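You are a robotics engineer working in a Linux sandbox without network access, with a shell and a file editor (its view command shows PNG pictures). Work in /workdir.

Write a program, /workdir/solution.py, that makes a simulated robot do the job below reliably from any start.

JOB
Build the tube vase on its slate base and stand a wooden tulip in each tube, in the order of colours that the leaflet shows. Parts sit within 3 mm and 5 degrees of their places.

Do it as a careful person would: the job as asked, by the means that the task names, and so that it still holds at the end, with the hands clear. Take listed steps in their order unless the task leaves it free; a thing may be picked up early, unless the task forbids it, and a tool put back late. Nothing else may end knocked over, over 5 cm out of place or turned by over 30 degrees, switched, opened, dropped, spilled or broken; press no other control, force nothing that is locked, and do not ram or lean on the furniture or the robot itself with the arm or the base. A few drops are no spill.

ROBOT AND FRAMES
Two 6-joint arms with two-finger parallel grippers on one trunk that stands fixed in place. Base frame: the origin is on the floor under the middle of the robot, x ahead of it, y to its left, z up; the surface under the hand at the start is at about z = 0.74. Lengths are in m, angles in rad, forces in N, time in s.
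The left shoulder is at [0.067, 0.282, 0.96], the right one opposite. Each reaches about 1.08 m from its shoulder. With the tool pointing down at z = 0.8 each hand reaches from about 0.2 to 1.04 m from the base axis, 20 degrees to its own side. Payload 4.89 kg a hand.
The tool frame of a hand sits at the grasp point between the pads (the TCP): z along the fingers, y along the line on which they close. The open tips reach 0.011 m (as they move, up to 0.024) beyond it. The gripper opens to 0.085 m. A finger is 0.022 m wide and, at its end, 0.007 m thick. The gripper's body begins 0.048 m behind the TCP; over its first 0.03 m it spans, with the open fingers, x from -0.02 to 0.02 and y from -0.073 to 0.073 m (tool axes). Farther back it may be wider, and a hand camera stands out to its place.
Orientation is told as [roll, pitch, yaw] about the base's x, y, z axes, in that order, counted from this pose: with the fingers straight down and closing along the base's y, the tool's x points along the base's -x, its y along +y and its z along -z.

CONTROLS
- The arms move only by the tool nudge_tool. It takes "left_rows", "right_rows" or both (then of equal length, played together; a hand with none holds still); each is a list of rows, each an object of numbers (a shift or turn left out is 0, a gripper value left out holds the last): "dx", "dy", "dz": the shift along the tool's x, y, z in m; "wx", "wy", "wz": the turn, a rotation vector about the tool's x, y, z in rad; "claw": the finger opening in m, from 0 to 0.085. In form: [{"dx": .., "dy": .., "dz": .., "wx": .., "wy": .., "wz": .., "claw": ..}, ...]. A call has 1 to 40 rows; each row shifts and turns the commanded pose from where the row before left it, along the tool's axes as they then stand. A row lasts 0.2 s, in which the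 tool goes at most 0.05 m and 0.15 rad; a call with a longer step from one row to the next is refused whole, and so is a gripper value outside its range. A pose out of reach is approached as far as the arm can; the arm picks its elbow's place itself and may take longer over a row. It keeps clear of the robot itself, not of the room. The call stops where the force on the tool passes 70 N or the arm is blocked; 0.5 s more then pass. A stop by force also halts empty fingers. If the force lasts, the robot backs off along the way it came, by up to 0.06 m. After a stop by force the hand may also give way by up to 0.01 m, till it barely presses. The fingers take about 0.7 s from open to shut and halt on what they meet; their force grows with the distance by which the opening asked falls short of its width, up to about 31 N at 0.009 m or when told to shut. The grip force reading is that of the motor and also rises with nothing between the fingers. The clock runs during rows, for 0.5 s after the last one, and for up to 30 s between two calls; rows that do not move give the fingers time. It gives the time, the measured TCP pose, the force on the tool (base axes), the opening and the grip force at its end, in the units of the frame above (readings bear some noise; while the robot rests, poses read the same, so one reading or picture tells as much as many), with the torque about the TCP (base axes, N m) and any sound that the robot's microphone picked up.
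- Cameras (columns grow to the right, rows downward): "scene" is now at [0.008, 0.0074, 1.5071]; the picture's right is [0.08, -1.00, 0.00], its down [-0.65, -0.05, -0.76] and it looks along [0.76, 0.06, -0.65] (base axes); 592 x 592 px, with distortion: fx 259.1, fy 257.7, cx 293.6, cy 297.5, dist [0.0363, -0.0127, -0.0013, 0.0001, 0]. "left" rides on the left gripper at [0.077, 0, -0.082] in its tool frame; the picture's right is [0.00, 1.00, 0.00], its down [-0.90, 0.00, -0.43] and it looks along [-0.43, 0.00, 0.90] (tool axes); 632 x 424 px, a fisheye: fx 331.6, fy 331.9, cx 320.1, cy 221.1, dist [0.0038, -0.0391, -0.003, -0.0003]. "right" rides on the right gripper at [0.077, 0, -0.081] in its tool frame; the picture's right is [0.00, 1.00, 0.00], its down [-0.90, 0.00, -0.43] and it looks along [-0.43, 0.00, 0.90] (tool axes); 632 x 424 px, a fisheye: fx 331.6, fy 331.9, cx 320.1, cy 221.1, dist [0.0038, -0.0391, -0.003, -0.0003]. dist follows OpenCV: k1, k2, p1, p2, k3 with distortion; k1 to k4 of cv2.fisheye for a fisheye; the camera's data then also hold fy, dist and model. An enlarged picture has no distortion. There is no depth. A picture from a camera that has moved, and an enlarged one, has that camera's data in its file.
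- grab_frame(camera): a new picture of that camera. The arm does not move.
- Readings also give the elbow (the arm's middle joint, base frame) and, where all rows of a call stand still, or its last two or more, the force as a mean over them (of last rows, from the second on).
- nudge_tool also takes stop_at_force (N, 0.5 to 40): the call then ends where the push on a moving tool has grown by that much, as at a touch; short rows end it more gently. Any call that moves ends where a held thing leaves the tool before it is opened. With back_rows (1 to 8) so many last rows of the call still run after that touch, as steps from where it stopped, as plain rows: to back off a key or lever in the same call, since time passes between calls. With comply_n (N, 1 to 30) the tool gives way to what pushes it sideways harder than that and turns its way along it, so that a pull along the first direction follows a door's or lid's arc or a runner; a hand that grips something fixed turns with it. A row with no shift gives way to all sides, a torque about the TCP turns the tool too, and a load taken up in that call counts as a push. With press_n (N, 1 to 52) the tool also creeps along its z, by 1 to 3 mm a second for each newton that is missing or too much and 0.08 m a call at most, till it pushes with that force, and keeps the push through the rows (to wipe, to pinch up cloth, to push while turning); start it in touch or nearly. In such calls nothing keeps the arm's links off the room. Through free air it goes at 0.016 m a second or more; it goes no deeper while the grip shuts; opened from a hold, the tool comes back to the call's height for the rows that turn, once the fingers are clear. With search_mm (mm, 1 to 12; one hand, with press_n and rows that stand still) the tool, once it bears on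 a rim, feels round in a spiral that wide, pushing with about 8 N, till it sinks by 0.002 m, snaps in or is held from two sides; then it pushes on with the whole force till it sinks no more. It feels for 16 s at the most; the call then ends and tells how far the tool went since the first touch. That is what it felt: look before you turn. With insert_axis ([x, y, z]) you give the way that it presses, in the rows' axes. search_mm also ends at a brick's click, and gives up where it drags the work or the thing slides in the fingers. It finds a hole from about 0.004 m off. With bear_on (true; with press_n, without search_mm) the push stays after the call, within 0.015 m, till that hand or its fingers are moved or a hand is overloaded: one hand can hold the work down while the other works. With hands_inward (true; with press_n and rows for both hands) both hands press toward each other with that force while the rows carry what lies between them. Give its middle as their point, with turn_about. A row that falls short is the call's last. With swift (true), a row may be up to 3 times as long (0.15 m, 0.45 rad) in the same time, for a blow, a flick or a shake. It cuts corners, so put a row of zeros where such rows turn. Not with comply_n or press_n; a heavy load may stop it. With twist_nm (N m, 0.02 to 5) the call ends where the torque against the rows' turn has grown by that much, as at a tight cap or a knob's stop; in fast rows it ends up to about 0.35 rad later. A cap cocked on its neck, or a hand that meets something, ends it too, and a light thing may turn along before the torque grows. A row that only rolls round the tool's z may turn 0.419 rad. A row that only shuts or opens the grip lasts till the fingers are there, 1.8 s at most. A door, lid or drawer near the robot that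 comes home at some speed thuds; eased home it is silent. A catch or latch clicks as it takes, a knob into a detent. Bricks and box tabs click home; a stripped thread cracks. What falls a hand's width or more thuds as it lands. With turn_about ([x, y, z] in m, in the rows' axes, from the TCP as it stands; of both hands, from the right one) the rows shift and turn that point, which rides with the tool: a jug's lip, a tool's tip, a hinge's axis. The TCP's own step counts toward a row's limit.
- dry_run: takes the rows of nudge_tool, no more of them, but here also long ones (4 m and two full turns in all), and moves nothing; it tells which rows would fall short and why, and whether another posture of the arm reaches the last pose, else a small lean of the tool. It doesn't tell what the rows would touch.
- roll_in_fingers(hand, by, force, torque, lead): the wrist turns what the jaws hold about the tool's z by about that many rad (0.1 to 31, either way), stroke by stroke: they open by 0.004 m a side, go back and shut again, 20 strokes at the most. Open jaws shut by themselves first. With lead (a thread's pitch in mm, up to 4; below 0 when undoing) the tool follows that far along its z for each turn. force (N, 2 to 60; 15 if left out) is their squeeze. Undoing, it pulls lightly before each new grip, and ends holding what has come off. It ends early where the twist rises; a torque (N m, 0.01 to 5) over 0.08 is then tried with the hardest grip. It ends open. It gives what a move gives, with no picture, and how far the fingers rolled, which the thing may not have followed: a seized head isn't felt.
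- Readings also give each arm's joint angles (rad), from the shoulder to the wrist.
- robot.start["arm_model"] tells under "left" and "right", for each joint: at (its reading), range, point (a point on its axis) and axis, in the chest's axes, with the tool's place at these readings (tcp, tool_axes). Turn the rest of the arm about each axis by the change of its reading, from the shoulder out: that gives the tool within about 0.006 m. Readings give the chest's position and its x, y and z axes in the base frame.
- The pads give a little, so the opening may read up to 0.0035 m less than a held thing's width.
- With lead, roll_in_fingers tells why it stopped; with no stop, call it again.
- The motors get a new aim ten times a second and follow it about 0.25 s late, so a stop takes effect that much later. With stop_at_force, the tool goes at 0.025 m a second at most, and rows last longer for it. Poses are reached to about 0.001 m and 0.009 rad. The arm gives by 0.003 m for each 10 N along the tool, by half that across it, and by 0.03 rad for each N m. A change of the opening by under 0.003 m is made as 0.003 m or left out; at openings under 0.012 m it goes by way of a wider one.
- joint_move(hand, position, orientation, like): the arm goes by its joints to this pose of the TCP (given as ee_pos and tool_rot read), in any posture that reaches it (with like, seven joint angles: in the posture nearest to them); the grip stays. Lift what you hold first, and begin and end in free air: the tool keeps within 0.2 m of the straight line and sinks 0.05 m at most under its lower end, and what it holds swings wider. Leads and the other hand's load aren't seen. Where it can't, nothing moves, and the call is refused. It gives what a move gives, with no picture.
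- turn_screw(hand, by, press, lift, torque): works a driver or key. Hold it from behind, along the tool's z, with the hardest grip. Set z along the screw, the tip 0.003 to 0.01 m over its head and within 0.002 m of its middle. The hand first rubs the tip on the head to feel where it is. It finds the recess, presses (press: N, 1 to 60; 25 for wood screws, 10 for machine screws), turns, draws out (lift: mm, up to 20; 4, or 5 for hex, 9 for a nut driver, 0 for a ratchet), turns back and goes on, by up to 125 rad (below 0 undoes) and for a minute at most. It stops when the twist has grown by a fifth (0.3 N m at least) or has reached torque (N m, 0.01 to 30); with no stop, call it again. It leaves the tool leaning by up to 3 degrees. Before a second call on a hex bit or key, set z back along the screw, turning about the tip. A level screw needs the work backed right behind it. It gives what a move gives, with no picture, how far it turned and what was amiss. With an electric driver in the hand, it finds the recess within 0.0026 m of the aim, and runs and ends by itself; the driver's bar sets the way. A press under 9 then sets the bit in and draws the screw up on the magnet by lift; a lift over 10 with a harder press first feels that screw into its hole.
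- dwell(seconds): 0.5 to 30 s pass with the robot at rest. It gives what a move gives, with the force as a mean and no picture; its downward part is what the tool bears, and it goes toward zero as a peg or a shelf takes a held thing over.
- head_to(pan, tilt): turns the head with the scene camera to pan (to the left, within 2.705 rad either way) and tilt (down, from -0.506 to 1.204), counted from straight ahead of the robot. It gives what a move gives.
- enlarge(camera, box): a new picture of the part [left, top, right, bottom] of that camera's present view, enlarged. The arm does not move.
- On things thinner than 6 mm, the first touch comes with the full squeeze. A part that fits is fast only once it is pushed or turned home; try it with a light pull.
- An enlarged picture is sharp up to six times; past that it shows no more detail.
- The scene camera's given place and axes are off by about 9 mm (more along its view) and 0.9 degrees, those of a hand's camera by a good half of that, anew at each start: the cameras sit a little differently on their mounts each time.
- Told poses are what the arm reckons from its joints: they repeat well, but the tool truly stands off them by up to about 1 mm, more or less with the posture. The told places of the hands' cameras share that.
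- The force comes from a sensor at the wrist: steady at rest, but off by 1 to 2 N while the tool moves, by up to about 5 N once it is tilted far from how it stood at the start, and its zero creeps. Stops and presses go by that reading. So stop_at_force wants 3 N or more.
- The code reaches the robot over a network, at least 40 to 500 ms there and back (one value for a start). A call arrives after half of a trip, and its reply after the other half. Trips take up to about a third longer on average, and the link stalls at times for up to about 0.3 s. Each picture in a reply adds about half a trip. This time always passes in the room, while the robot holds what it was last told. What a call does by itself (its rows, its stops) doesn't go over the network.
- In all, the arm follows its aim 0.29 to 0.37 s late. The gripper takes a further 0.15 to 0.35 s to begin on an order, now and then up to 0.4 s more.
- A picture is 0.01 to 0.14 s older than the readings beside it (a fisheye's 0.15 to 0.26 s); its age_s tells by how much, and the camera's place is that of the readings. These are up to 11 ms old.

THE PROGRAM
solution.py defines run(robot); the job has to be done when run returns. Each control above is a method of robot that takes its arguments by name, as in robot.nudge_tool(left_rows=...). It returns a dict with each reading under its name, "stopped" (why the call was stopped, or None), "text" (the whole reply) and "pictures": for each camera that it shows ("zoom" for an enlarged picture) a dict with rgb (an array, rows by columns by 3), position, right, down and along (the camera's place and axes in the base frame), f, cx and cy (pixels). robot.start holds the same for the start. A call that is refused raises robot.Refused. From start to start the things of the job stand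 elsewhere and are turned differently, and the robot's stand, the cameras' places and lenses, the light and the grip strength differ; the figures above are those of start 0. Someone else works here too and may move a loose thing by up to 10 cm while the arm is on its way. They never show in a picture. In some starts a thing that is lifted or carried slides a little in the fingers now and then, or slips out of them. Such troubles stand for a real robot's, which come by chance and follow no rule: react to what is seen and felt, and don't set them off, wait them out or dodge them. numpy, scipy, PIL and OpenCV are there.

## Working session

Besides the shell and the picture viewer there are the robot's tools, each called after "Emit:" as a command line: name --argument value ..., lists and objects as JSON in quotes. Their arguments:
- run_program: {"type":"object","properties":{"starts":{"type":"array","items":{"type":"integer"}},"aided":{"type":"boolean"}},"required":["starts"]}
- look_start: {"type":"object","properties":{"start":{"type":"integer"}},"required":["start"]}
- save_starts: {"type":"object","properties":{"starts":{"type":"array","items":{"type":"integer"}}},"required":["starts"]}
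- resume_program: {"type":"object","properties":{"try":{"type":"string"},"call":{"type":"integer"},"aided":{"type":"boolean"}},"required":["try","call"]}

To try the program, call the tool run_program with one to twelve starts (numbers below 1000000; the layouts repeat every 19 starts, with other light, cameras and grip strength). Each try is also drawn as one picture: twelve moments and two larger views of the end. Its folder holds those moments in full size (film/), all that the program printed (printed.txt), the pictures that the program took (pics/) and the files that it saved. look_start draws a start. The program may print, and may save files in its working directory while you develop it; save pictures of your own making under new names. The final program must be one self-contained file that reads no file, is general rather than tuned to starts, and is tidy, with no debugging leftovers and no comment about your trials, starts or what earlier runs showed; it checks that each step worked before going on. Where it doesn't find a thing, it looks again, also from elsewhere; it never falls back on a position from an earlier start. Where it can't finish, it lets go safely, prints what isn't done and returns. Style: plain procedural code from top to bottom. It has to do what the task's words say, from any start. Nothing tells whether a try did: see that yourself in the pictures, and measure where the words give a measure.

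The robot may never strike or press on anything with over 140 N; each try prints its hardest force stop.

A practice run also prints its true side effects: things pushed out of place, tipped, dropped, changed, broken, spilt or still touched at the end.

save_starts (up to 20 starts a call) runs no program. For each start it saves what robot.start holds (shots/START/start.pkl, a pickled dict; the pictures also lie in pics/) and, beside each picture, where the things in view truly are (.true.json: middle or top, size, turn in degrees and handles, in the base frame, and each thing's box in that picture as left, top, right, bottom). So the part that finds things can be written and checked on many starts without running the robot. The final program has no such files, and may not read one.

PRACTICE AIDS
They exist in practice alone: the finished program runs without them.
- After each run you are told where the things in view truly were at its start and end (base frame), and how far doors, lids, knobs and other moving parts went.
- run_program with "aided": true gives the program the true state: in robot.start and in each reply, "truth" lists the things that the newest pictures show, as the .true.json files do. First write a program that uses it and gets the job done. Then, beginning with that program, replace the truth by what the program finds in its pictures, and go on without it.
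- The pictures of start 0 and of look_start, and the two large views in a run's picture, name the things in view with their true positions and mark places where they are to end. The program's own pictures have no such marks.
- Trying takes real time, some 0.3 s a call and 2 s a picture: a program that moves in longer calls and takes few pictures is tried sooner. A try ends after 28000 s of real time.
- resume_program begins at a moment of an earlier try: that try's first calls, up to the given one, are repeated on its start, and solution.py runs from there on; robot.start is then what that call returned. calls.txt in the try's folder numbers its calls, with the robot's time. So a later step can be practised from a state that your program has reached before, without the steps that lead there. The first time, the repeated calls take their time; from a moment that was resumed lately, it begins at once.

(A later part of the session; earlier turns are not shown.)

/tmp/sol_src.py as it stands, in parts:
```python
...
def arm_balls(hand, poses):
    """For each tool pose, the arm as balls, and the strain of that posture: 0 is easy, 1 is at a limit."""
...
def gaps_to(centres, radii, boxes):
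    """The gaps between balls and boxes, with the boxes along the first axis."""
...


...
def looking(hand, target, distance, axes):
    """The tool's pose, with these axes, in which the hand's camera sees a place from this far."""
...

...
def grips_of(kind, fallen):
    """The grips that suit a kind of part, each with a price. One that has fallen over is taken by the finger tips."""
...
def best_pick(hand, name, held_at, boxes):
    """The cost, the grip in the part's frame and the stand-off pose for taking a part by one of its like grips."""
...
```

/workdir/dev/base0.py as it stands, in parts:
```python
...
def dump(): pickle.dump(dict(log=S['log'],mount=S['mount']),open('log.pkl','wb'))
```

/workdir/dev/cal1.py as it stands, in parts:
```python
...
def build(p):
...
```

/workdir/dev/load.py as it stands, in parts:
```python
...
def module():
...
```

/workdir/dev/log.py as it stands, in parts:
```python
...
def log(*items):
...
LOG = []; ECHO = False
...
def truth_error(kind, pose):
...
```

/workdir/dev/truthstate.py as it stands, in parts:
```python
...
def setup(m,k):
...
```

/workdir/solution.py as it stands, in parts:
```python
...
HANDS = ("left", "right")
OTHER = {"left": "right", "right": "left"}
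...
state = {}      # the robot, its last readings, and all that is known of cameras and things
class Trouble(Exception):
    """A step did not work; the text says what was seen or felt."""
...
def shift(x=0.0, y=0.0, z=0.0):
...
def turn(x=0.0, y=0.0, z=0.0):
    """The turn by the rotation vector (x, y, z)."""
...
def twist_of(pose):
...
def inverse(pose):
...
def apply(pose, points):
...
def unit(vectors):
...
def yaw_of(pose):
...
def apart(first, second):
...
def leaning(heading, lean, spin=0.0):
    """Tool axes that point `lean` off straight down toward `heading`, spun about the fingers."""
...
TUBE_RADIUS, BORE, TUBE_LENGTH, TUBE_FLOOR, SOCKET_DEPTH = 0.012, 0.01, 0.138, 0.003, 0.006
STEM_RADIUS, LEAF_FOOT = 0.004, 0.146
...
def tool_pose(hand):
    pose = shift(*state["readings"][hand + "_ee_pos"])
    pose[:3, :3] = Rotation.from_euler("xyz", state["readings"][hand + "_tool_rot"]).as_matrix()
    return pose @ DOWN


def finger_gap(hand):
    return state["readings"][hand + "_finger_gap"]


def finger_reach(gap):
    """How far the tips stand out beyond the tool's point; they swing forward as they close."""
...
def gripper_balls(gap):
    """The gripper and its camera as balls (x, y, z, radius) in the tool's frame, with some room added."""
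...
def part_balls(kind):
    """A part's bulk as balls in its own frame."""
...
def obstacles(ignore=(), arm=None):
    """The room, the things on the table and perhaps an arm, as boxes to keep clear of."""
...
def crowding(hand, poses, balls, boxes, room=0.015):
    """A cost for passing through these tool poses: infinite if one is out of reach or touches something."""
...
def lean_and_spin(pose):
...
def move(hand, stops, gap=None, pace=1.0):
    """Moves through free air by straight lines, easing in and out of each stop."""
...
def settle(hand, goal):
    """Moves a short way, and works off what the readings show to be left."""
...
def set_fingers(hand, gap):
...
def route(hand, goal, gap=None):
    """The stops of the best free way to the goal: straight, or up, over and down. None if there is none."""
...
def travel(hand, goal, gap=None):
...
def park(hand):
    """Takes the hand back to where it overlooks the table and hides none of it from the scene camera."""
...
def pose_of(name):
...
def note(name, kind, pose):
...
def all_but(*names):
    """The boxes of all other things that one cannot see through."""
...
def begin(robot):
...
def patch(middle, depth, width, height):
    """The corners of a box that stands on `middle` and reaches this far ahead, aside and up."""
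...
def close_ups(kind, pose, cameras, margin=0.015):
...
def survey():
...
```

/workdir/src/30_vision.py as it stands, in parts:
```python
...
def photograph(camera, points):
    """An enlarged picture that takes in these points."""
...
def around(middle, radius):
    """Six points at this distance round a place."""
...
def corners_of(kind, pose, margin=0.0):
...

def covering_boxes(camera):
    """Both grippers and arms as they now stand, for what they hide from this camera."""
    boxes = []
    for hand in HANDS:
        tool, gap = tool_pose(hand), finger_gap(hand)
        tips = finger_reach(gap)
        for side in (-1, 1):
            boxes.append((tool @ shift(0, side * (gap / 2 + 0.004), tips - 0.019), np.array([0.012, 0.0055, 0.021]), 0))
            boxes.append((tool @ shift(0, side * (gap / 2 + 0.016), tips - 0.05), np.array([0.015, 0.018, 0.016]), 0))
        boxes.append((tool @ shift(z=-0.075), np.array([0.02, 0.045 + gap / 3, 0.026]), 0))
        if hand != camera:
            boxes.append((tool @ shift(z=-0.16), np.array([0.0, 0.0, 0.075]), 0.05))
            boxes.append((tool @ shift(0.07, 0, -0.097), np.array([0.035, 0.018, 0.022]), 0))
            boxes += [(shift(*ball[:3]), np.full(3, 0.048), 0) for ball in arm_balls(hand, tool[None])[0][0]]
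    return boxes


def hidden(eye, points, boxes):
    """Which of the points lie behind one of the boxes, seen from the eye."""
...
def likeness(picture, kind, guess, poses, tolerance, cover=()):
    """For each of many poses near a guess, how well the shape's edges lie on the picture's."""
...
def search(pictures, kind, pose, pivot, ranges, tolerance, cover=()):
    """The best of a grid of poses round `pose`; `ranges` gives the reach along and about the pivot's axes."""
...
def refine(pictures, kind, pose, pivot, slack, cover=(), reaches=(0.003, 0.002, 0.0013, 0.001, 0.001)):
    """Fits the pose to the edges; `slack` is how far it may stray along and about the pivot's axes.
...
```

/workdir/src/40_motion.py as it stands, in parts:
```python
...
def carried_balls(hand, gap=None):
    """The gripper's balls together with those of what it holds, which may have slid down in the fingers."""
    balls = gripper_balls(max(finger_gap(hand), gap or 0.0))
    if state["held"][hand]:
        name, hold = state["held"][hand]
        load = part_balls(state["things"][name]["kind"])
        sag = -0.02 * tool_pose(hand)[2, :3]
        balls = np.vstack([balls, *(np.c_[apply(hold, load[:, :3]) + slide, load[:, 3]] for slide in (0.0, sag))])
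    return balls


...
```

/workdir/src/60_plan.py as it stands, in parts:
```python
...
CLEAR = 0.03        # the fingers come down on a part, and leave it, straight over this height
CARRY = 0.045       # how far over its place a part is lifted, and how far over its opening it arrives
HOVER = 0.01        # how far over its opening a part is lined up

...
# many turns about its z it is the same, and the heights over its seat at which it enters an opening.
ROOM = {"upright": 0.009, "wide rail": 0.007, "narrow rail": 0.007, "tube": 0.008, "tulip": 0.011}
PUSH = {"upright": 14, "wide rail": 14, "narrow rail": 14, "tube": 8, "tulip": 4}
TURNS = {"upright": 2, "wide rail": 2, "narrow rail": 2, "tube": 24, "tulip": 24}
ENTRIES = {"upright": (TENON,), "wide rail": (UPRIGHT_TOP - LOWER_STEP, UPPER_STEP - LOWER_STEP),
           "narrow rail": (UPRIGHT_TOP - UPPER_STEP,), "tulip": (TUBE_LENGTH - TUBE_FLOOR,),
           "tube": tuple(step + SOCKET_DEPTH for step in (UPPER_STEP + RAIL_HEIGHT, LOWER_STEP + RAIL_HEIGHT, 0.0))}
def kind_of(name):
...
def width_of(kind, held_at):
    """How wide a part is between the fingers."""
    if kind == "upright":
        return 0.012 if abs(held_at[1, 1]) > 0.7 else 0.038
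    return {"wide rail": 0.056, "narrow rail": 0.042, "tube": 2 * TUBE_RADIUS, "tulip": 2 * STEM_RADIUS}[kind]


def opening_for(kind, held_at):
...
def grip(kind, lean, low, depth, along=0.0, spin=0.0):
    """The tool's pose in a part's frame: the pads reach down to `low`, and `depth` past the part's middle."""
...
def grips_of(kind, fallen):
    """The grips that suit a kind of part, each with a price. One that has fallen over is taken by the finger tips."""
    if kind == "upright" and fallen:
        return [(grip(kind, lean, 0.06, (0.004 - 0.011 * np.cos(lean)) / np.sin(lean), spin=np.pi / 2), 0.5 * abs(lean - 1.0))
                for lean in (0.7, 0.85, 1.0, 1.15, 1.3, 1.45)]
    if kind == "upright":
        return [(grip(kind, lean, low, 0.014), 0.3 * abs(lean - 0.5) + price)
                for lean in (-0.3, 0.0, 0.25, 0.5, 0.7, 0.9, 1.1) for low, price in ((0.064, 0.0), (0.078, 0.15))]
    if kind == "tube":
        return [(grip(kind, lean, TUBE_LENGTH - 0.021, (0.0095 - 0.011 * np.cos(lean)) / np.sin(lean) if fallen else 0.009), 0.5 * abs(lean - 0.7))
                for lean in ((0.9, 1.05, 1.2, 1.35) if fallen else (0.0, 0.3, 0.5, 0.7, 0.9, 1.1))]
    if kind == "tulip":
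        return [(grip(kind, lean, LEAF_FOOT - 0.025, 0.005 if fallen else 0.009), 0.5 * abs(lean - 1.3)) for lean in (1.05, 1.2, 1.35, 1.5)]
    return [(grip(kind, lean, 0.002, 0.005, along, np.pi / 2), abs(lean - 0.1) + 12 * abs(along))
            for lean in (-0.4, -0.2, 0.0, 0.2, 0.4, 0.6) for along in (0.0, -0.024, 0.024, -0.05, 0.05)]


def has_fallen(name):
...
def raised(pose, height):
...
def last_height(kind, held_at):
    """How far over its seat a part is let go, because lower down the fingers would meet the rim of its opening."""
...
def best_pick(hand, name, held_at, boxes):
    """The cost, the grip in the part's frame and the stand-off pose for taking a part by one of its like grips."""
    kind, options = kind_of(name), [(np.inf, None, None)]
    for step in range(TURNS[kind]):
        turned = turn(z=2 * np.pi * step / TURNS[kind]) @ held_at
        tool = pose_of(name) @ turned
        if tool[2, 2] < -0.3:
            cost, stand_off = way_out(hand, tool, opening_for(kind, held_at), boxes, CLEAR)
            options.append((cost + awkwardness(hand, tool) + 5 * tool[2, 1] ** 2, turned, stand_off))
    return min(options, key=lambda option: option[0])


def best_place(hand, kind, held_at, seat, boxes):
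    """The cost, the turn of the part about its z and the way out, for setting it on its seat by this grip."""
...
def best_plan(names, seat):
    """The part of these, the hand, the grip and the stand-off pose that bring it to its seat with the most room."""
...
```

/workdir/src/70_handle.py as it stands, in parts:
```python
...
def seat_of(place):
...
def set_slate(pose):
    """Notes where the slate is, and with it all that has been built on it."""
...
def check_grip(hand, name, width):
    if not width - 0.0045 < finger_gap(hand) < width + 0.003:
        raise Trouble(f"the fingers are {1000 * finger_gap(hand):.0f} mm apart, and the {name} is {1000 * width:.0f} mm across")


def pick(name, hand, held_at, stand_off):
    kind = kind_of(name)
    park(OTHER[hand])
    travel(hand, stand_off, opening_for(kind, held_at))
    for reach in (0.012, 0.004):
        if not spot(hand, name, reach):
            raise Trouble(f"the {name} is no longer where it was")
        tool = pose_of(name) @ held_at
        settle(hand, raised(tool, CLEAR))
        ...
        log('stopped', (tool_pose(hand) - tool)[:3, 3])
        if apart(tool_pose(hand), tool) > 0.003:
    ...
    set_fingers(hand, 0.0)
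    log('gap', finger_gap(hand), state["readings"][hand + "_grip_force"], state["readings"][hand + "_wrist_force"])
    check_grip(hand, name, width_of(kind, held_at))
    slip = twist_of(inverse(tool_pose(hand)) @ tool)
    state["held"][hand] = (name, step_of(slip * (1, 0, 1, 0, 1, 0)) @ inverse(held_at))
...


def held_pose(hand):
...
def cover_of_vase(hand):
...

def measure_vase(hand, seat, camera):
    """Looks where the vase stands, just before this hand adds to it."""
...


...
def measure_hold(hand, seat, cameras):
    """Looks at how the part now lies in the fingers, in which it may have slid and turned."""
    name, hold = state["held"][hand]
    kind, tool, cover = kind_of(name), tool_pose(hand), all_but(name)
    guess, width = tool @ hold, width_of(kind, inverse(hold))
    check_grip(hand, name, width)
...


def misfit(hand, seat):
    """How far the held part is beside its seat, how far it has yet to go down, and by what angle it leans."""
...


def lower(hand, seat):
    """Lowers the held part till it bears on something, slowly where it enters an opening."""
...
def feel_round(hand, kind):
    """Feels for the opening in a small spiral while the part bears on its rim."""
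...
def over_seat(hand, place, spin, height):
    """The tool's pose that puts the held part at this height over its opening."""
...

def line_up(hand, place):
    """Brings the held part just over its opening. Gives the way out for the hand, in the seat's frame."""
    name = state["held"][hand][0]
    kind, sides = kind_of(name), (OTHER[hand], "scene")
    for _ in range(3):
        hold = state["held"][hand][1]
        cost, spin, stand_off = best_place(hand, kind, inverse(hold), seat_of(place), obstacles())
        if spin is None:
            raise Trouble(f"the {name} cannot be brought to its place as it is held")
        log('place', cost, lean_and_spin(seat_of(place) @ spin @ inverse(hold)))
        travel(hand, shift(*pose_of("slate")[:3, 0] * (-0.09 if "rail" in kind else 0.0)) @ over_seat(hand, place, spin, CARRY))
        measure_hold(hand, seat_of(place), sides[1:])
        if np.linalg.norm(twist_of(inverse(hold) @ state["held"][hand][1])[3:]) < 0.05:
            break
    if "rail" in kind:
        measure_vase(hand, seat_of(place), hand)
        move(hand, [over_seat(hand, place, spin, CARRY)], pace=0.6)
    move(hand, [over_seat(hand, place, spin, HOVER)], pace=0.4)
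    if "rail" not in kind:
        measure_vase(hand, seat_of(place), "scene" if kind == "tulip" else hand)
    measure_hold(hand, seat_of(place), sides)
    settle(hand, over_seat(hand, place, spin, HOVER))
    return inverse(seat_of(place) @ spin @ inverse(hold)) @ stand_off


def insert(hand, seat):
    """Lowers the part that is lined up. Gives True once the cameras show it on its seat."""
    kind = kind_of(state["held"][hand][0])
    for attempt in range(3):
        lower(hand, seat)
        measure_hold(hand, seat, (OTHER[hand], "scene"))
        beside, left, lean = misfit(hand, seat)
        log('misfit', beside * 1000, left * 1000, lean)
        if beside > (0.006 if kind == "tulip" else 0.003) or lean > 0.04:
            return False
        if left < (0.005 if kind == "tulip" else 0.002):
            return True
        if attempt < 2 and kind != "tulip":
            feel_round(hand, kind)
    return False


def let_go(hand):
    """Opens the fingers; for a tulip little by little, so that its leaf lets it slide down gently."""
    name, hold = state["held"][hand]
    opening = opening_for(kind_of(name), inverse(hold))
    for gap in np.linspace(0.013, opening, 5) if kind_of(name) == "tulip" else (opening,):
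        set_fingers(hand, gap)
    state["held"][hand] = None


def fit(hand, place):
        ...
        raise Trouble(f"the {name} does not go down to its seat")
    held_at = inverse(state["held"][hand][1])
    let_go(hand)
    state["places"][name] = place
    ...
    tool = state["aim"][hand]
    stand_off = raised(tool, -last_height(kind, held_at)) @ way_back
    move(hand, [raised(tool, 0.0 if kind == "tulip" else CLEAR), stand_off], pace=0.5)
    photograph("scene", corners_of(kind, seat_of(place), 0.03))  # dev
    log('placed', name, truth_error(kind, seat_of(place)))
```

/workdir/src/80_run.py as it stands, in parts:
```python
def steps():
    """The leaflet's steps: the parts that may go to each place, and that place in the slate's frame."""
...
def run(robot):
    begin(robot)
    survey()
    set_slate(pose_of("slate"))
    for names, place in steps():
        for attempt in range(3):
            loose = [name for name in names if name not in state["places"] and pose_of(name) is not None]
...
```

```bash
cd /workdir && python - <<'E'
def sub(f,a,b):
    s=open(f).read(); assert s.count(a)==1,(f,a,s.count(a)); s=s.replace(a,b); open(f,'w').write(s)
f='src/60_plan.py'
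sub(f,'''        return 0.012 if abs(held_at[1, 1]) > 0.7 else 0.038
    return {"wide rail": 0.056, "narrow rail": 0.042, "tube": 2 * TUBE_RADIUS, "tulip": 2 * STEM_RADIUS}[kind]''',
'''        return 0.012 if abs(held_at[1, 1]) > 0.7 else 0.038
    if kind == "tulip":
        return 2 * STEM_RADIUS + 2 * abs(held_at[:2, 3] @ held_at[:2, 1])
    return {"wide rail": 0.056, "narrow rail": 0.042, "tube": 2 * TUBE_RADIUS}[kind]''')
sub(f,'''    if kind == "tulip":
        return [(grip(kind, lean, LEAF_FOOT - 0.025, 0.005 if fallen else 0.009), 0.5 * abs(lean - 1.3)) for lean in (1.05, 1.2, 1.35, 1.5)]''',
'''    if kind == "tulip" and fallen:
        return [(grip(kind, lean, LEAF_FOOT - 0.025, 0.005), 0.5 * abs(lean - 1.3)) for lean in (1.05, 1.2, 1.35, 1.5)]
    if kind == "tulip":
        return [(shift(y=0.0035) @ grip(kind, lean, ENTRIES[kind][0] + 0.003, 0.011), abs(lean - 1.4)) for lean in (1.05, 1.2, 1.35, 1.5)]''')
sub(f,'''    for step in range(TURNS[kind]):
        turned''','''    for step in range(1 if kind == "tulip" and not has_fallen(name) else TURNS[kind]):
        turned''')
sub(f,'"tulip": 0.011}','"tulip": 0.009}')
sub(f,'HOVER = 0.01        # how far over its opening a part is lined up','HOVER = 0.008       # how far over its opening a part is lined up')

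s=open('src/70_handle.py').read()
a=s.index('def measure_vase'); b=s.index('def misfit')
s=s[:a]+'''def watch(hand, later):
    """Brings the free hand's camera to see the held part from the side, where its sliding shows best."""
    free, kind, part = OTHER[hand], kind_of(state["held"][hand][0]), held_pose(hand)
    points = apply(part, part_balls(kind)[:, :3])
    points = np.vstack([points, raised(part, -CARRY)[:3, 3] + (0, 0, 0.003) + 0 * points])
    target, cover, options = points.mean(axis=0), covering_boxes(free, [hand]) + all_but("slate", *state["places"]), []
    for heading, lean, distance in itertools.product(np.arange(-2.1, 2.2, 0.3), (0.3, 0.55, 0.8, 1.05), (0.27, 0.35, 0.45)):
        pose = looking(free, target, distance, leaning(heading, lean, heading))
        eye = (pose @ state["mount"][free])[:3, 3]
        options.append((3 - 3 * abs(unit(target - eye) @ tool_pose(hand)[:3, 1]) + 2 * distance + 0.3 * apart(pose, tool_pose(free)), eye, pose))
    boxes, balls, best, least = obstacles(arm=hand, later=later), gripper_balls(0.085), None, np.inf
    for cost, eye, pose in sorted(options, key=lambda option: option[0]):
        if cost < least:
            cost += crowding(free, [pose], balls, boxes, room=0.04)
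        if cost < least:
            cost += 4 * hidden(eye, points, cover).mean()
        if cost < least and route(free, pose, 0.085) is not None:
            best, least = pose, cost
    log('watch', least, best is not None and best[:3, 3], best is not None and lean_and_spin(best))
    if best is not None and apart(best, state["aim"][free]) > 0.03:
        travel(free, best, 0.085)


def measure_vase(hand, seat, camera):
    """Looks where the vase stands, just before this hand adds to it."""
    guess, kind, cover = pose_of("slate"), kind_of(state["held"][hand][0]), cover_of_vase(hand)
    pictures = close_ups("vase", guess, [camera])
    if kind in ("upright", "tube"):
        pictures.append(photograph(camera, patch(seat[:3, 3], 0.055, 0.06, ENTRIES[kind][0])))
    pivot = shift(*seat[:2, 3], guess[2, 3]) @ turn(z=yaw_of(guess))
    pose = search(pictures, "vase", guess, pivot, (0.006, 0.006, 0, 0, 0, 0.02), 0.001, cover)
    pose, share, _ = refine(pictures, "vase", pose, pivot, np.array([0.005, 0.005, 0.0001, 0.0002, 0.0002, 0.02]), cover)
    log('vase', twist_of(inverse(pivot) @ pose @ inverse(guess) @ pivot) * 1000, share, truth_error("slate", pose))
    if share < 0.35:
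        raise Trouble("the vase is no longer where it was")
    set_slate(pose)


def side_view(hand, seat):
    """The free hand's picture of the held part and its seat, set straight by the vase that it shows."""
    kind, slate = kind_of(state["held"][hand][0]), pose_of("slate")
    picture = photograph(OTHER[hand], np.vstack([corners_of(kind, held_pose(hand), 0.025), patch(seat[:3, 3], 0.05, 0.06, -0.02)]))
    pose, share, _ = refine([picture], "vase", slate, seat, np.array([0.001, 0.001, 0.001, 0.0002, 0.0002, 0.001]), cover_of_vase(hand))
    log('  side', (pose @ inverse(slate) @ seat - seat)[:3, 3] * 1000, share)
    if share > 0.35:
        picture["told"] = slate @ inverse(pose) @ picture["told"]
    return picture


def measure_hold(hand, seat):
    """Looks at how the part now lies in the fingers, in which it may have slid and turned."""
    name, hold = state["held"][hand]
    kind, tool, cover = kind_of(name), tool_pose(hand), all_but(name)
    guess, width = tool @ hold, width_of(kind, inverse(hold))
    check_grip(hand, name, width)
    pictures = close_ups(kind, guess, [hand], 0.025) + [side_view(hand, seat)]
    pivot = shift(*apply(tool, (0, 0, finger_reach(width) - 0.01))) @ turn(z=yaw_of(tool @ turn(z=np.pi / 2)) - np.pi / 2)
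    fits = []
    for ranges, favour in (((0.002, 0, 0.002, 0, 0.02, 0), 1.15), ((0.01, 0, 0.006 if "rail" in kind else 0.028, 0, 0.3, 0), 1.0)):
        pose = search(pictures, kind, guess, pivot, ranges, 0.001, cover)
        pose, share, _ = refine(pictures, kind, pose, pivot, np.array([0.002, 0.001, 0.002, 0.003, 0.02, 0.003]), cover)
        fits.append((favour * sum(likeness(picture, kind, pose, pose[None], 0.0007, cover)[0] for picture in pictures), share, pose))
    _, share, pose = max(fits, key=lambda fit: fit[0])
    log('hold', name, twist_of(inverse(pivot) @ pose @ inverse(guess) @ pivot) * 1000, share, [fit[0] for fit in fits], truth_error(kind, guess), truth_error(kind, pose))
    if share > 0.3:
        state["held"][hand] = (name, inverse(tool) @ pose)


'''+s[b:]
a=s.index('def line_up'); b=s.index('def let_go')
s=s[:a]+'''def line_up(hand, place):
    """Brings the held part just over its opening. Gives the way out for the hand, from where it lets go."""
    name = state["held"][hand][0]
    kind = kind_of(name)
    for _ in range(3):
        hold = state["held"][hand][1]
        cost, spin, stand_off = best_place(hand, kind, inverse(hold), seat_of(place), obstacles())
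        if spin is None:
            raise Trouble(f"the {name} cannot be brought to its place as it is held")
        last = raised(seat_of(place) @ spin @ inverse(hold), last_height(kind, inverse(hold)))
        log('place', cost, lean_and_spin(last))
        if "rail" in kind:
            travel(hand, shift(*-0.09 * pose_of("slate")[:3, 0]) @ over_seat(hand, place, spin, CARRY))
            measure_vase(hand, seat_of(place), hand)
        travel(hand, over_seat(hand, place, spin, CARRY))
        watch(hand, [last, stand_off])
        measure_hold(hand, seat_of(place))
        if np.linalg.norm(twist_of(inverse(hold) @ state["held"][hand][1])[3:]) < 0.08:
            break
        park(OTHER[hand])
    move(hand, [over_seat(hand, place, spin, HOVER)], pace=0.4)
    if "rail" not in kind:
        measure_vase(hand, seat_of(place), OTHER[hand] if kind == "tulip" else hand)
    measure_hold(hand, seat_of(place))
    settle(hand, over_seat(hand, place, spin, HOVER / 2))
    return inverse(last) @ stand_off


def insert(hand, seat):
    """Lowers the part that is lined up. Gives True once the cameras show it on its seat."""
    kind = kind_of(state["held"][hand][0])
    for attempt in range(3):
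        lower(hand, seat)
        measure_hold(hand, seat)
        beside, left, lean = misfit(hand, seat)
        log('misfit', beside * 1000, left * 1000, lean)
        if beside > (0.006 if kind == "tulip" else 0.003) or lean > 0.045:
            return False
        if left < (0.005 if kind == "tulip" else 0.002):
            return True
        if attempt < 2 and kind != "tulip":
            feel_round(hand, kind)
    return False


'''+s[b:]
open('src/70_handle.py','w').write(s)
f='src/70_handle.py'
sub(f,'''    """Opens the fingers; for a tulip little by little, so that its leaf lets it slide down gently."""
    name, hold = state["held"][hand]
    opening = opening_for(kind_of(name), inverse(hold))
    for gap in np.linspace(0.013, opening, 5) if kind_of(name) == "tulip" else (opening,):
        set_fingers(hand, gap)
''','''    name, hold = state["held"][hand]
    set_fingers(hand, opening_for(kind_of(name), inverse(hold)))
''')
sub(f,'''    held_at = inverse(state["held"][hand][1])
    let_go''','''    let_go''')
sub(f,'''    stand_off = raised(tool, -last_height(kind, held_at)) @ way_back
    move(hand, [raised(tool, 0.0 if kind == "tulip" else CLEAR), stand_off], pace=0.5)
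    photograph("scene", corners_of(kind, seat_of(place), 0.03))  # dev''','''    move(hand, [raised(tool, 0.0 if kind == "tulip" else CLEAR), tool @ way_back], pace=0.5)
    photograph(OTHER[hand], corners_of(kind, seat_of(place), 0.03))  # dev''')
sub(f,'''    check_grip(hand, name, width_of(kind, held_at))
    slip''','''    if kind == "tulip": photograph(hand, around(tool[:3, 3], 0.05))  # dev
    check_grip(hand, name, width_of(kind, held_at))
    slip''')
sub(f,'''    if not width - 0.0045 < finger_gap(hand) < width + 0.003:''','''    if not (0.004 if kind_of(name) == "tulip" else width - 0.0045) < finger_gap(hand) < width + 0.0035:''')
f='src/30_vision.py'
sub(f,'''def covering_boxes(camera):
    """Both grippers and arms as they now stand, for what they hide from this camera."""
    boxes = []
    for hand in HANDS:''','''def covering_boxes(camera, hands=HANDS):
    """The grippers and arms as they now stand, for what they hide from this camera."""
    boxes = []
    for hand in hands:''')
f='src/80_run.py'
sub(f,'''    begin(robot)
    survey()
    set_slate(pose_of("slate"))
    for names, place in steps():
''','''    if not resumed(robot):  # dev
        begin(robot)
        survey()
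    set_slate(pose_of("slate"))
    for names, place in steps():
        if any(np.allclose(place, other) for other in state["places"].values()):
            continue
        snapshot()  # dev
''')
E
cat >> dev/log.py <<'E'

SNAP = None
def snapshot():
    import pickle
    keep = {k: v for k, v in state.items() if k not in ('robot', 'truth', 'readings')}
    keep['lens'] = {c: {**p, 'rgb': p['rgb'].shape} for c, p in state['lens'].items()}
    if not ECHO: pickle.dump(keep, open('snap_%d.pkl' % state.get('call', 0), 'wb'))
    log('snapshot')
def resumed(robot):
    if SNAP is None: return False
    import pickle, base64
    state.clear(); state.update(pickle.loads(base64.b64decode(SNAP)))
    state['lens'] = {c: {**p, 'rgb': np.zeros(p['rgb'], np.uint8)} for c, p in state['lens'].items()}
    state['robot'] = robot; state['readings'] = robot.dwell(seconds=0.5)
    return True
E
cat > dev/resume.sh <<'E'
# usage: resume.sh RUN CALL [extra.py]
cd /workdir; sh dev/build.sh; [ -n "$3" ] && cat $3 >> solution.py
python - "$1" "$2" <<'P'
import sys,base64
open('/workdir/solution.py','a').write('\nSNAP = %r\n'%base64.b64encode(open(f'/workdir/runs/{sys.argv[1]}/snap_{sys.argv[2]}.pkl','rb').read()).decode())
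P
E
cat > dev/t12.py <<'E'
# watcher poses offline
from truthstate import *
import time
for k in eval(sys.argv[1]):
    m=module(); m.ECHO=False; setup(m,k); out=[str(k)]
    def put(hand,pose,gap=0.085):
        r=dict(m.state['readings']); r[hand+'_ee_pos']=pose[:3,3]; r[hand+'_tool_rot']=m.Rotation.from_matrix((pose@m.DOWN)[:3,:3]).as_euler('xyz'); r[hand+'_finger_gap']=gap
        m.state['readings']=r; m.state['aim'][hand]=pose
    m.move=lambda hand,stops,gap=None,pace=1: put(hand,stops[-1],m.finger_gap(hand))
    for h in m.HANDS: m.park(h)
    for names,place in m.steps():
        n,hand,held_at,so=m.best_plan([n for n in names if n not in m.state['places']],m.seat_of(place)); kind=m.kind_of(n)
        m.park(m.OTHER[hand]); m.travel(hand,so); put(hand,m.raised(m.pose_of(n)@held_at,m.CARRY),m.width_of(kind,held_at))
        m.state['held'][hand]=(n,m.inverse(held_at)); m.note(n,kind,None)
        c,spin,so=m.best_place(hand,kind,held_at,m.seat_of(place),m.obstacles())
        m.travel(hand,m.over_seat(hand,place,spin,m.CARRY)); t0=time.time()
        m.watch(hand,[m.seat_of(place)@spin@held_at,so]); f=m.OTHER[hand]
        d=m.held_pose(hand)[:3,3]-(m.tool_pose(f)@m.state['mount'][f])[:3,3]
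        out.append('%s%.1f/%.2f'%(hand[0],float(m.LOG[-1].split()[2]),abs(m.unit(d)@m.tool_pose(hand)[:3,1])))
        m.state['held'][hand]=None; m.state['places'][n]=place; m.set_slate(m.pose_of('slate')); put(hand,so)
    for h in m.HANDS: m.park(h)
    print(' '.join(out),'%.1fs'%(time.time()-t0))
E
cd dev; python t12.py "[0,1,6,9,13,15]"
```

```text
Traceback (most recent call last):
  File "/workdir/dev/t12.py", line 12, in <module>
    n,hand,held_at,so=m.best_plan([n for n in names if n not in m.state['places']],m.seat_of(place)); kind=m.kind_of(n)
    ^^^^^^^^^^^^^^^^^
TypeError: cannot unpack non-iterable NoneType object
```

```bash
cd /workdir/dev; cat > d4.py <<'E'
from truthstate import *
m=module(); m.ECHO=False; setup(m,0)
for names,place in m.steps():
    ns=[n for n in names if n not in m.state['places']]
    p=m.best_plan(ns,m.seat_of(place)); print(m.LOG[-1])
    if p is None:
        for held_at,price in m.grips_of('tulip',False):
            print(m.width_of('tulip',held_at), m.last_height('tulip',held_at), m.best_place('left','tulip',held_at,m.seat_of(place),m.obstacles(ns))[0], m.best_pick('left',ns[0],held_at,m.obstacles(ns))[0])
        break
    m.state['places'][p[0]]=place; m.set_slate(m.pose_of('slate'))
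E
python d4.py | tail -8
```

```text
#0 plan 0.4683 (tube 5 right) ([0 -0.7 0] 0)
#0 plan 0.4784 (tube 4 right) ([0.1812 -0.6761 0] 0.2618)
#0 plan 0.5794 (tube 2 right) ([-0.495 -0.495 0] -0.7854)
#0 plan inf None None
0.015 0.0 0.4886189907126209 inf
0.015 0.0 0.5426664675348942 inf
0.015 0.0 0.6232454169268982 inf
0.015 0.0 1.0247291533854437 inf
```

```bash
cd /workdir; sed -i 's/grip(kind, lean, ENTRIES\[kind\]\[0\] + 0.003, 0.011), abs/grip(kind, lean, ENTRIES[kind][0] + 0.003, 0.011, spin=np.pi), abs/' src/60_plan.py; cd dev; python t12.py "[0,1,6,9,13,15]"
```

```text
Traceback (most recent call last):
  File "/workdir/dev/t12.py", line 16, in <module>
    m.travel(hand,m.over_seat(hand,place,spin,m.CARRY)); t0=time.time()
    ~~~~~~~~^^^^^^^^^^^^^^^^^^^^^^^^^^^^^^^^^^^^^^^^^^^
  File "/tmp/sol_src.py", line 689, in travel
    raise Trouble(f"the {hand} hand has no free way to {np.round(goal[:3, 3], 3)}")
sol.Trouble: the left hand has no free way to [ 0.806 -0.041  1.098]
```

```bash
cd /workdir; python - <<'E'
f='src/40_motion.py'
s=open(f).read()
a='''        sag = -0.02 * tool_pose(hand)[2, :3]
        balls = np.vstack([balls, *(np.c_[apply(hold, load[:, :3]) + slide, load[:, 3]] for slide in (0.0, sag))])'''
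assert a in s
s=s.replace(a,'''        balls = np.vstack([balls, *(np.c_[apply(hold @ shift(z=slide), load[:, :3]), load[:, 3]] for slide in (0.0, -0.02))])''')
open(f,'w').write(s)
E
cd dev; python t12.py "[0,1,6,9,13,15]"
```

```text
Traceback (most recent call last):
  File "/workdir/dev/t12.py", line 12, in <module>
    n,hand,held_at,so=m.best_plan([n for n in names if n not in m.state['places']],m.seat_of(place)); kind=m.kind_of(n)
    ^^^^^^^^^^^^^^^^^
TypeError: cannot unpack non-iterable NoneType object
```

```bash
cd /workdir/dev; python d4.py | tail -10;  OMP_NUM_THREADS=1 python t11.py "range(19)" | cut -d' ' -f1,14-
```

```text
#0 plan 0.4683 (tube 5 right) ([0 -0.7 0] 0)
#0 plan 0.4784 (tube 4 right) ([0.1812 -0.6761 0] 0.2618)
#0 plan 0.5794 (tube 2 right) ([-0.495 -0.495 0] -0.7854)
#0 plan 0.8066 (tulip 5 left) ([-0.0039 0.2208 0] 0.01745)
#0 plan 1.567 (tulip 4 left) ([-0.0065 0.3707 0] 0.01745)
#0 plan inf None None
0.015 0.0 1.1395837515952811 inf
0.015 0.0 1.2727343142074596 inf
0.015 0.0 1.9762579441032782 inf
0.015 0.0 inf inf
0 l0.8 l1.6 NONE:tulip 3 NONE:tulip 2 l1.6 5s
1 l0.7 l2.0 NONE:tulip 3 NONE:tulip 2 NONE:tulip 1 5s
2 l0.8 l1.8 NONE:tulip 3 NONE:tulip 2 l2.6 6s
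3 l0.9 l1.6 NONE:tulip 3 NONE:tulip 2 l1.6 5s
4 l0.8 l1.6 NONE:tulip 3 NONE:tulip 2 l1.8 5s
5 l0.8 l1.6 NONE:tulip 3 NONE:tulip 2 l1.4 5s
6 l0.8 l1.6 NONE:tulip 3 l1.9 l1.9 4s
7 l0.8 l1.8 NONE:tulip 3 l2.9 l2.1 4s
8 l0.7 l1.6 NONE:tulip 3 NONE:tulip 2 l1.9 5s
9 l0.7 l2.7 NONE:tulip 3 l3.7 NONE:tulip 1 5s
10 l0.8 l2.7 NONE:tulip 3 NONE:tulip 2 NONE:tulip 1 5s
11 l0.9 l1.7 NONE:tulip 3 NONE:tulip 2 l2.4 5s
12 l0.8 l2.4 NONE:tulip 3 NONE:tulip 2 NONE:tulip 1 6s
13 l0.7 l2.0 NONE:tulip 3 NONE:tulip 2 l2.7 4s
14 l1.0 l1.7 NONE:tulip 3 NONE:tulip 2 l2.0 5s
15 l0.7 l1.8 NONE:tulip 3 NONE:tulip 2 l2.2 6s
16 l0.8 l1.6 NONE:tulip 3 NONE:tulip 2 l1.9 5s
17 l0.7 l1.8 NONE:tulip 3 NONE:tulip 2 l1.9 7s
18 l0.7 l1.6 NONE:tulip 3 NONE:tulip 2 l2.2 5s
```

```bash
cd /workdir/dev; cat > why.py <<'E'
import numpy as np
def why(m,hand,pose,balls,boxes):
    arm,strain=m.arm_balls(hand,pose[None]); out=['strain %.2f'%strain[0]]
    for nm,c,r in (('grip',m.apply(pose,balls[:,:3]),balls[:,3]),('arm',arm[0,:,:3],arm[0,:,3])):
        g=m.gaps_to(c,r,boxes); i,j=np.unravel_index(g.argmin(),g.shape)
        out.append(f'{nm} gap {g.min()*1000:.1f} box at {np.round(boxes[0][i][:3,3],3)} half {boxes[1][i]} ball {np.round(balls[j],3) if nm=="grip" else j}')
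    print(' | '.join(out))
E
cat > d4.py <<'E'
from truthstate import *
from why import why
m=module(); m.ECHO=False; setup(m,0)
for n in ('tulip 3','tulip 2','tulip 5'):
  for held_at,price in m.grips_of('tulip',False)[2:]:
    why(m,'left',m.pose_of(n)@held_at,m.gripper_balls(0.033),m.obstacles([n]))
    why(m,'left',m.raised(m.pose_of(n)@held_at,0.1),m.gripper_balls(0.033),m.obstacles([n]))
E
python d4.py
```

```text
strain 0.00 | grip gap 9.3 box at [0.704 0.318 0.744] half [0.112 0.127 0.004] ball [-0.007 -0.02   0.019  0.005] | arm gap -20.8 box at [0.5   0.778 1.   ] half [1.5 0.2 1. ] ball 5
strain 0.00 | grip gap 86.4 box at [0.805 0.369 0.77 ] half [0.    0.    0.025] ball [-0.007 -0.02   0.019  0.005] | arm gap -20.8 box at [0.5   0.778 1.   ] half [1.5 0.2 1. ] ball 5
strain 0.00 | grip gap 10.2 box at [0.704 0.318 0.744] half [0.112 0.127 0.004] ball [-0.007 -0.02   0.019  0.005] | arm gap -18.6 box at [0.5   0.778 1.   ] half [1.5 0.2 1. ] ball 5
strain 0.00 | grip gap 87.4 box at [0.805 0.369 0.77 ] half [0.    0.    0.025] ball [-0.007 -0.02   0.019  0.005] | arm gap -18.6 box at [0.5   0.778 1.   ] half [1.5 0.2 1. ] ball 5
strain 0.00 | grip gap 9.3 box at [0.704 0.318 0.744] half [0.112 0.127 0.004] ball [-0.007 -0.02   0.019  0.005] | arm gap 126.5 box at [0.5   0.778 1.   ] half [1.5 0.2 1. ] ball 11
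strain 0.00 | grip gap 88.2 box at [0.807 0.269 0.77 ] half [0.    0.    0.025] ball [-0.007  0.02   0.019  0.005] | arm gap 123.3 box at [0.5   0.778 1.   ] half [1.5 0.2 1. ] ball 11
strain 0.00 | grip gap 10.2 box at [0.704 0.318 0.744] half [0.112 0.127 0.004] ball [-0.007 -0.02   0.019  0.005] | arm gap 126.4 box at [0.5   0.778 1.   ] half [1.5 0.2 1. ] ball 11
strain 0.00 | grip gap 89.1 box at [0.807 0.269 0.77 ] half [0.    0.    0.025] ball [-0.007  0.02   0.019  0.005] | arm gap 122.3 box at [0.5   0.778 1.   ] half [1.5 0.2 1. ] ball 11
strain 0.00 | grip gap 9.3 box at [0.704 0.318 0.744] half [0.112 0.127 0.004] ball [-0.007 -0.02   0.019  0.005] | arm gap 21.1 box at [0.5   0.778 1.   ] half [1.5 0.2 1. ] ball 5
strain 0.00 | grip gap 86.4 box at [0.806 0.319 0.77 ] half [0.    0.    0.025] ball [-0.007 -0.02   0.019  0.005] | arm gap 21.1 box at [0.5   0.778 1.   ] half [1.5 0.2 1. ] ball 5
strain 0.00 | grip gap 10.2 box at [0.704 0.318 0.744] half [0.112 0.127 0.004] ball [-0.007 -0.02   0.019  0.005] | arm gap 22.6 box at [0.5   0.778 1.   ] half [1.5 0.2 1. ] ball 5
strain 0.00 | grip gap 87.4 box at [0.806 0.319 0.77 ] half [0.    0.    0.025] ball [-0.007 -0.02   0.019  0.005] | arm gap 22.6 box at [0.5   0.778 1.   ] half [1.5 0.2 1. ] ball 5
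```

```bash
cd /workdir; python - <<'E'
import cv2,numpy as np
ims=[]
for k in (0,1,10):
    im=cv2.imread(f'shots/{k}/pics/000_scene.png')[150:560,60:330]; ims.append(cv2.resize(im,None,fx=2.2,fy=2.2,interpolation=cv2.INTER_CUBIC))
cv2.imwrite('v/a.png',np.hstack(ims))
E
ls runs/011_start44/pics | head -20
```

```text
000_left.json
000_left.png
000_right.json
000_right.png
000_scene.json
000_scene.png
005_scene.json
005_scene.png
006_zoom.json
006_zoom.png
007_zoom.json
007_zoom.png
008_zoom.json
008_zoom.png
011_zoom.json
011_zoom.png
014_zoom.json
014_zoom.png
016_zoom.json
016_zoom.png
```

View /workdir/v/a.png

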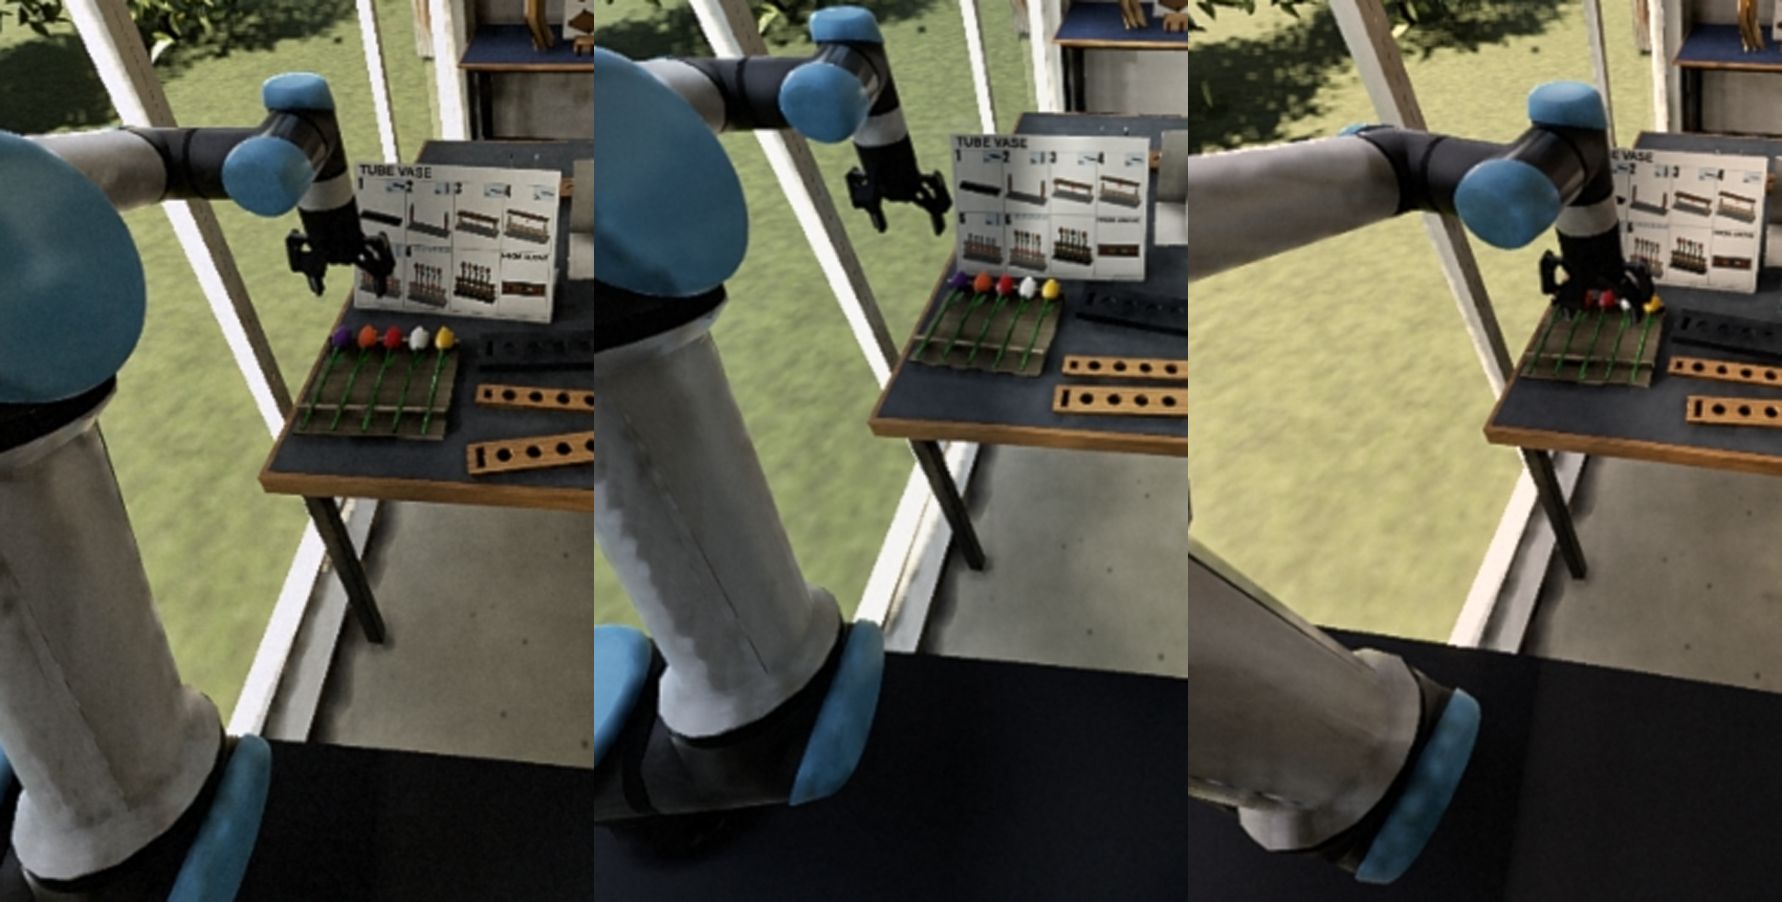

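```bash
cd /workdir; python - <<'E'
import json,cv2,numpy as np,pickle
for k,off,pts in ((0,0,[(310,740),(378,502),(268,735),(232,730),(262,480)]),(1,594,[(920,652),(980,445),(885,645),(858,620),(870,420)]),(10,1188,[(1517,652),(1588,455),(1482,648),(1450,640),(1486,430)])):
    p=pickle.load(open(f'shots/{k}/start.pkl','rb'))['pictures']['scene']
    K=np.array([[p['f'],0,p['cx']],[0,p['fy'],p['cy']],[0,0,1]])
    R=np.array([p['right'],p['down'],p['along']]).T; out=[]
    for (u,v),z in zip(pts,(0,0,0.07,0.1,0.74)):
        n=cv2.undistortPoints(np.array([[[60+(u-off)/2.2,150+v/2.2]]]),K,np.array(p['dist']))[0,0]
        d=R@np.r_[n,1]; out.append(np.round((np.array(p['position'])+d*(z-p['position'][2])/d[2])[:2],3))
    T=json.load(open(f'shots/{k}/pics/000_scene.true.json'))['things']
    print(k,out,[t['centre'] for t in T if t['name']=='tulip rest'])
E
```

```text
0 [array([0.337, 0.477]), array([0.919, 0.483]), array([0.324, 0.545]), array([0.32 , 0.611]), array([0.497, 0.439])] [[0.704, 0.318, 0.756]]
1 [array([0.312, 0.5  ]), array([0.902, 0.505]), array([0.306, 0.564]), array([0.345, 0.637]), array([0.493, 0.461])] []
10 [array([0.343, 0.532]), array([0.919, 0.534]), array([0.324, 0.594]), array([0.322, 0.664]), array([0.493, 0.47 ])] []
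```

```bash
cd /workdir; python - <<'E'
f='src/60_plan.py'
s=open(f).read()
a='''        return [(shift(y=0.0035) @ grip(kind, lean, ENTRIES[kind][0] + 0.003, 0.011, spin=np.pi), abs(lean - 1.4)) for lean in (1.05, 1.2, 1.35, 1.5)]'''
assert a in s
s=s.replace(a,'''        return [(shift(y=0.0035) @ grip(kind, lean, ENTRIES[kind][0] + 0.003, 0.011, spin=np.pi + roll), abs(lean - 1.4) + abs(roll))
                for lean in (1.2, 1.35, 1.5) for roll in (0.0, -0.13, 0.13, -0.26, 0.26)]''')
open(f,'w').write(s)
E
cd dev; OMP_NUM_THREADS=1 python t11.py "range(19)" | cut -d' ' -f1,14- | tr '\n' ';'; python t12.py "[0,1,6,9,13,15]"
```

```text
0 l0.8 l1.6 l2.3 l2.6 l1.7 6s;1 l0.7 l2.0 l2.8 l3.6 NONE:tulip 1 7s;2 l0.8 l1.8 l2.7 NONE:tulip 2 l2.5 7s;3 l0.9 l1.6 l2.4 l2.5 l1.6 7s;4 l0.8 l1.6 l2.3 l2.8 l1.7 7s;5 l0.8 l1.6 l2.3 NONE:tulip 2 l1.4 6s;6 l0.8 l1.6 l2.4 l1.9 l1.9 6s;7 l0.8 l1.8 l2.5 l2.9 l1.9 5s;8 l0.7 l1.6 l2.4 l4.0 l2.1 8s;9 l0.7 l2.6 l3.0 l3.7 l3.4 6s;10 l0.8 l2.4 l3.4 NONE:tulip 2 NONE:tulip 1 7s;11 l0.9 l1.7 l2.7 l3.1 l2.3 8s;12 l0.8 l2.3 l3.1 NONE:tulip 2 l2.6 10s;13 l0.7 l2.0 l2.7 l3.9 l2.7 8s;14 l1.0 l1.7 l2.7 l3.4 l2.5 9s;15 l0.7 l2.2 l3.0 NONE:tulip 2 NONE:tulip 1 10s;16 l0.8 l1.6 l2.6 l4.0 l2.3 9s;17 l0.7 l2.1 l3.0 NONE:tulip 2 l2.5 11s;18 l0.7 l1.6 l2.5 NONE:tulip 2 l2.1 9s;0 r3.5/0.53 r1.8/0.84 l1.2/0.94 l1.3/0.94 r1.3/0.92 r1.2/0.93 r1.2/0.93 r1.3/0.93 r1.3/0.93 l1.5/0.78 l1.1/0.90 l1.1/0.90 l1.1/0.90 l1.1/0.89 0.1sTraceback (most recent call last):
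  File "/workdir/dev/t12.py", line 12, in <module>
    n,hand,held_at,so=m.best_plan([n for n in names if n not in m.state['places']],m.seat_of(place)); kind=m.kind_of(n)
    ^^^^^^^^^^^^^^^^^
TypeError: cannot unpack non-iterable NoneType object
```

```bash
cd /workdir/dev; cat > d4.py <<'E'
from truthstate import *
from why import why
m=module(); m.ECHO=False; setup(m,10)
for names,place in m.steps():
    ns=[n for n in names if n not in m.state['places']]
    p=m.best_plan(ns,m.seat_of(place))
    if p is None:
        seat=m.seat_of(place); print(seat[:3,3], m.pose_of(ns[0])[:3,3])
        for held_at,price in m.grips_of('tulip',False)[::5]:
            print(m.best_place('left','tulip',held_at,seat,m.obstacles(ns))[0], m.best_pick('left',ns[0],held_at,m.obstacles(ns))[0])
            for a in (-0.52,0,):
                why(m,'left',seat@m.turn(z=np.pi+a)@held_at,m.gripper_balls(0.033),m.obstacles(ns))
        break
    m.state['places'][p[0]]=place; m.set_slate(m.pose_of('slate'))
E
python d4.py
```

```text
[0.79801737 0.05873705 0.761     ] [0.62557584 0.21765501 0.7695    ]
2.2222783430877513 inf
strain 0.00 | grip gap 5.2 box at [0.798 0.059 0.827] half [0.    0.    0.069] ball [0.007 0.02  0.019 0.005] | arm gap 84.9 box at [0.723 0.321 0.77 ] half [0.  0.  0.1] ball 5
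strain 0.00 | grip gap 5.2 box at [0.798 0.059 0.827] half [0.    0.    0.069] ball [0.007 0.02  0.019 0.005] | arm gap 97.2 box at [ 1.1  -0.5   0.54] half [0.65 1.5  0.2 ] ball 3
inf inf
strain 0.00 | grip gap 4.9 box at [0.798 0.059 0.827] half [0.    0.    0.069] ball [0.007 0.02  0.019 0.005] | arm gap 43.9 box at [0.723 0.321 0.77 ] half [0.  0.  0.1] ball 5
strain 0.00 | grip gap 4.9 box at [0.798 0.059 0.827] half [0.    0.    0.069] ball [0.007 0.02  0.019 0.005] | arm gap 54.1 box at [ 1.1  -0.5   0.54] half [0.65 1.5  0.2 ] ball 3
inf inf
strain 0.00 | grip gap -0.3 box at [0.803 0.106 0.827] half [0.    0.    0.069] ball [ 0.005  0.028 -0.017  0.014] | arm gap 3.1 box at [0.723 0.321 0.77 ] half [0.  0.  0.1] ball 5
strain 0.00 | grip gap 4.6 box at [0.798 0.059 0.827] half [0.    0.    0.069] ball [0.007 0.02  0.019 0.005] | arm gap 12.1 box at [ 1.1  -0.5   0.54] half [0.65 1.5  0.2 ] ball 3
```

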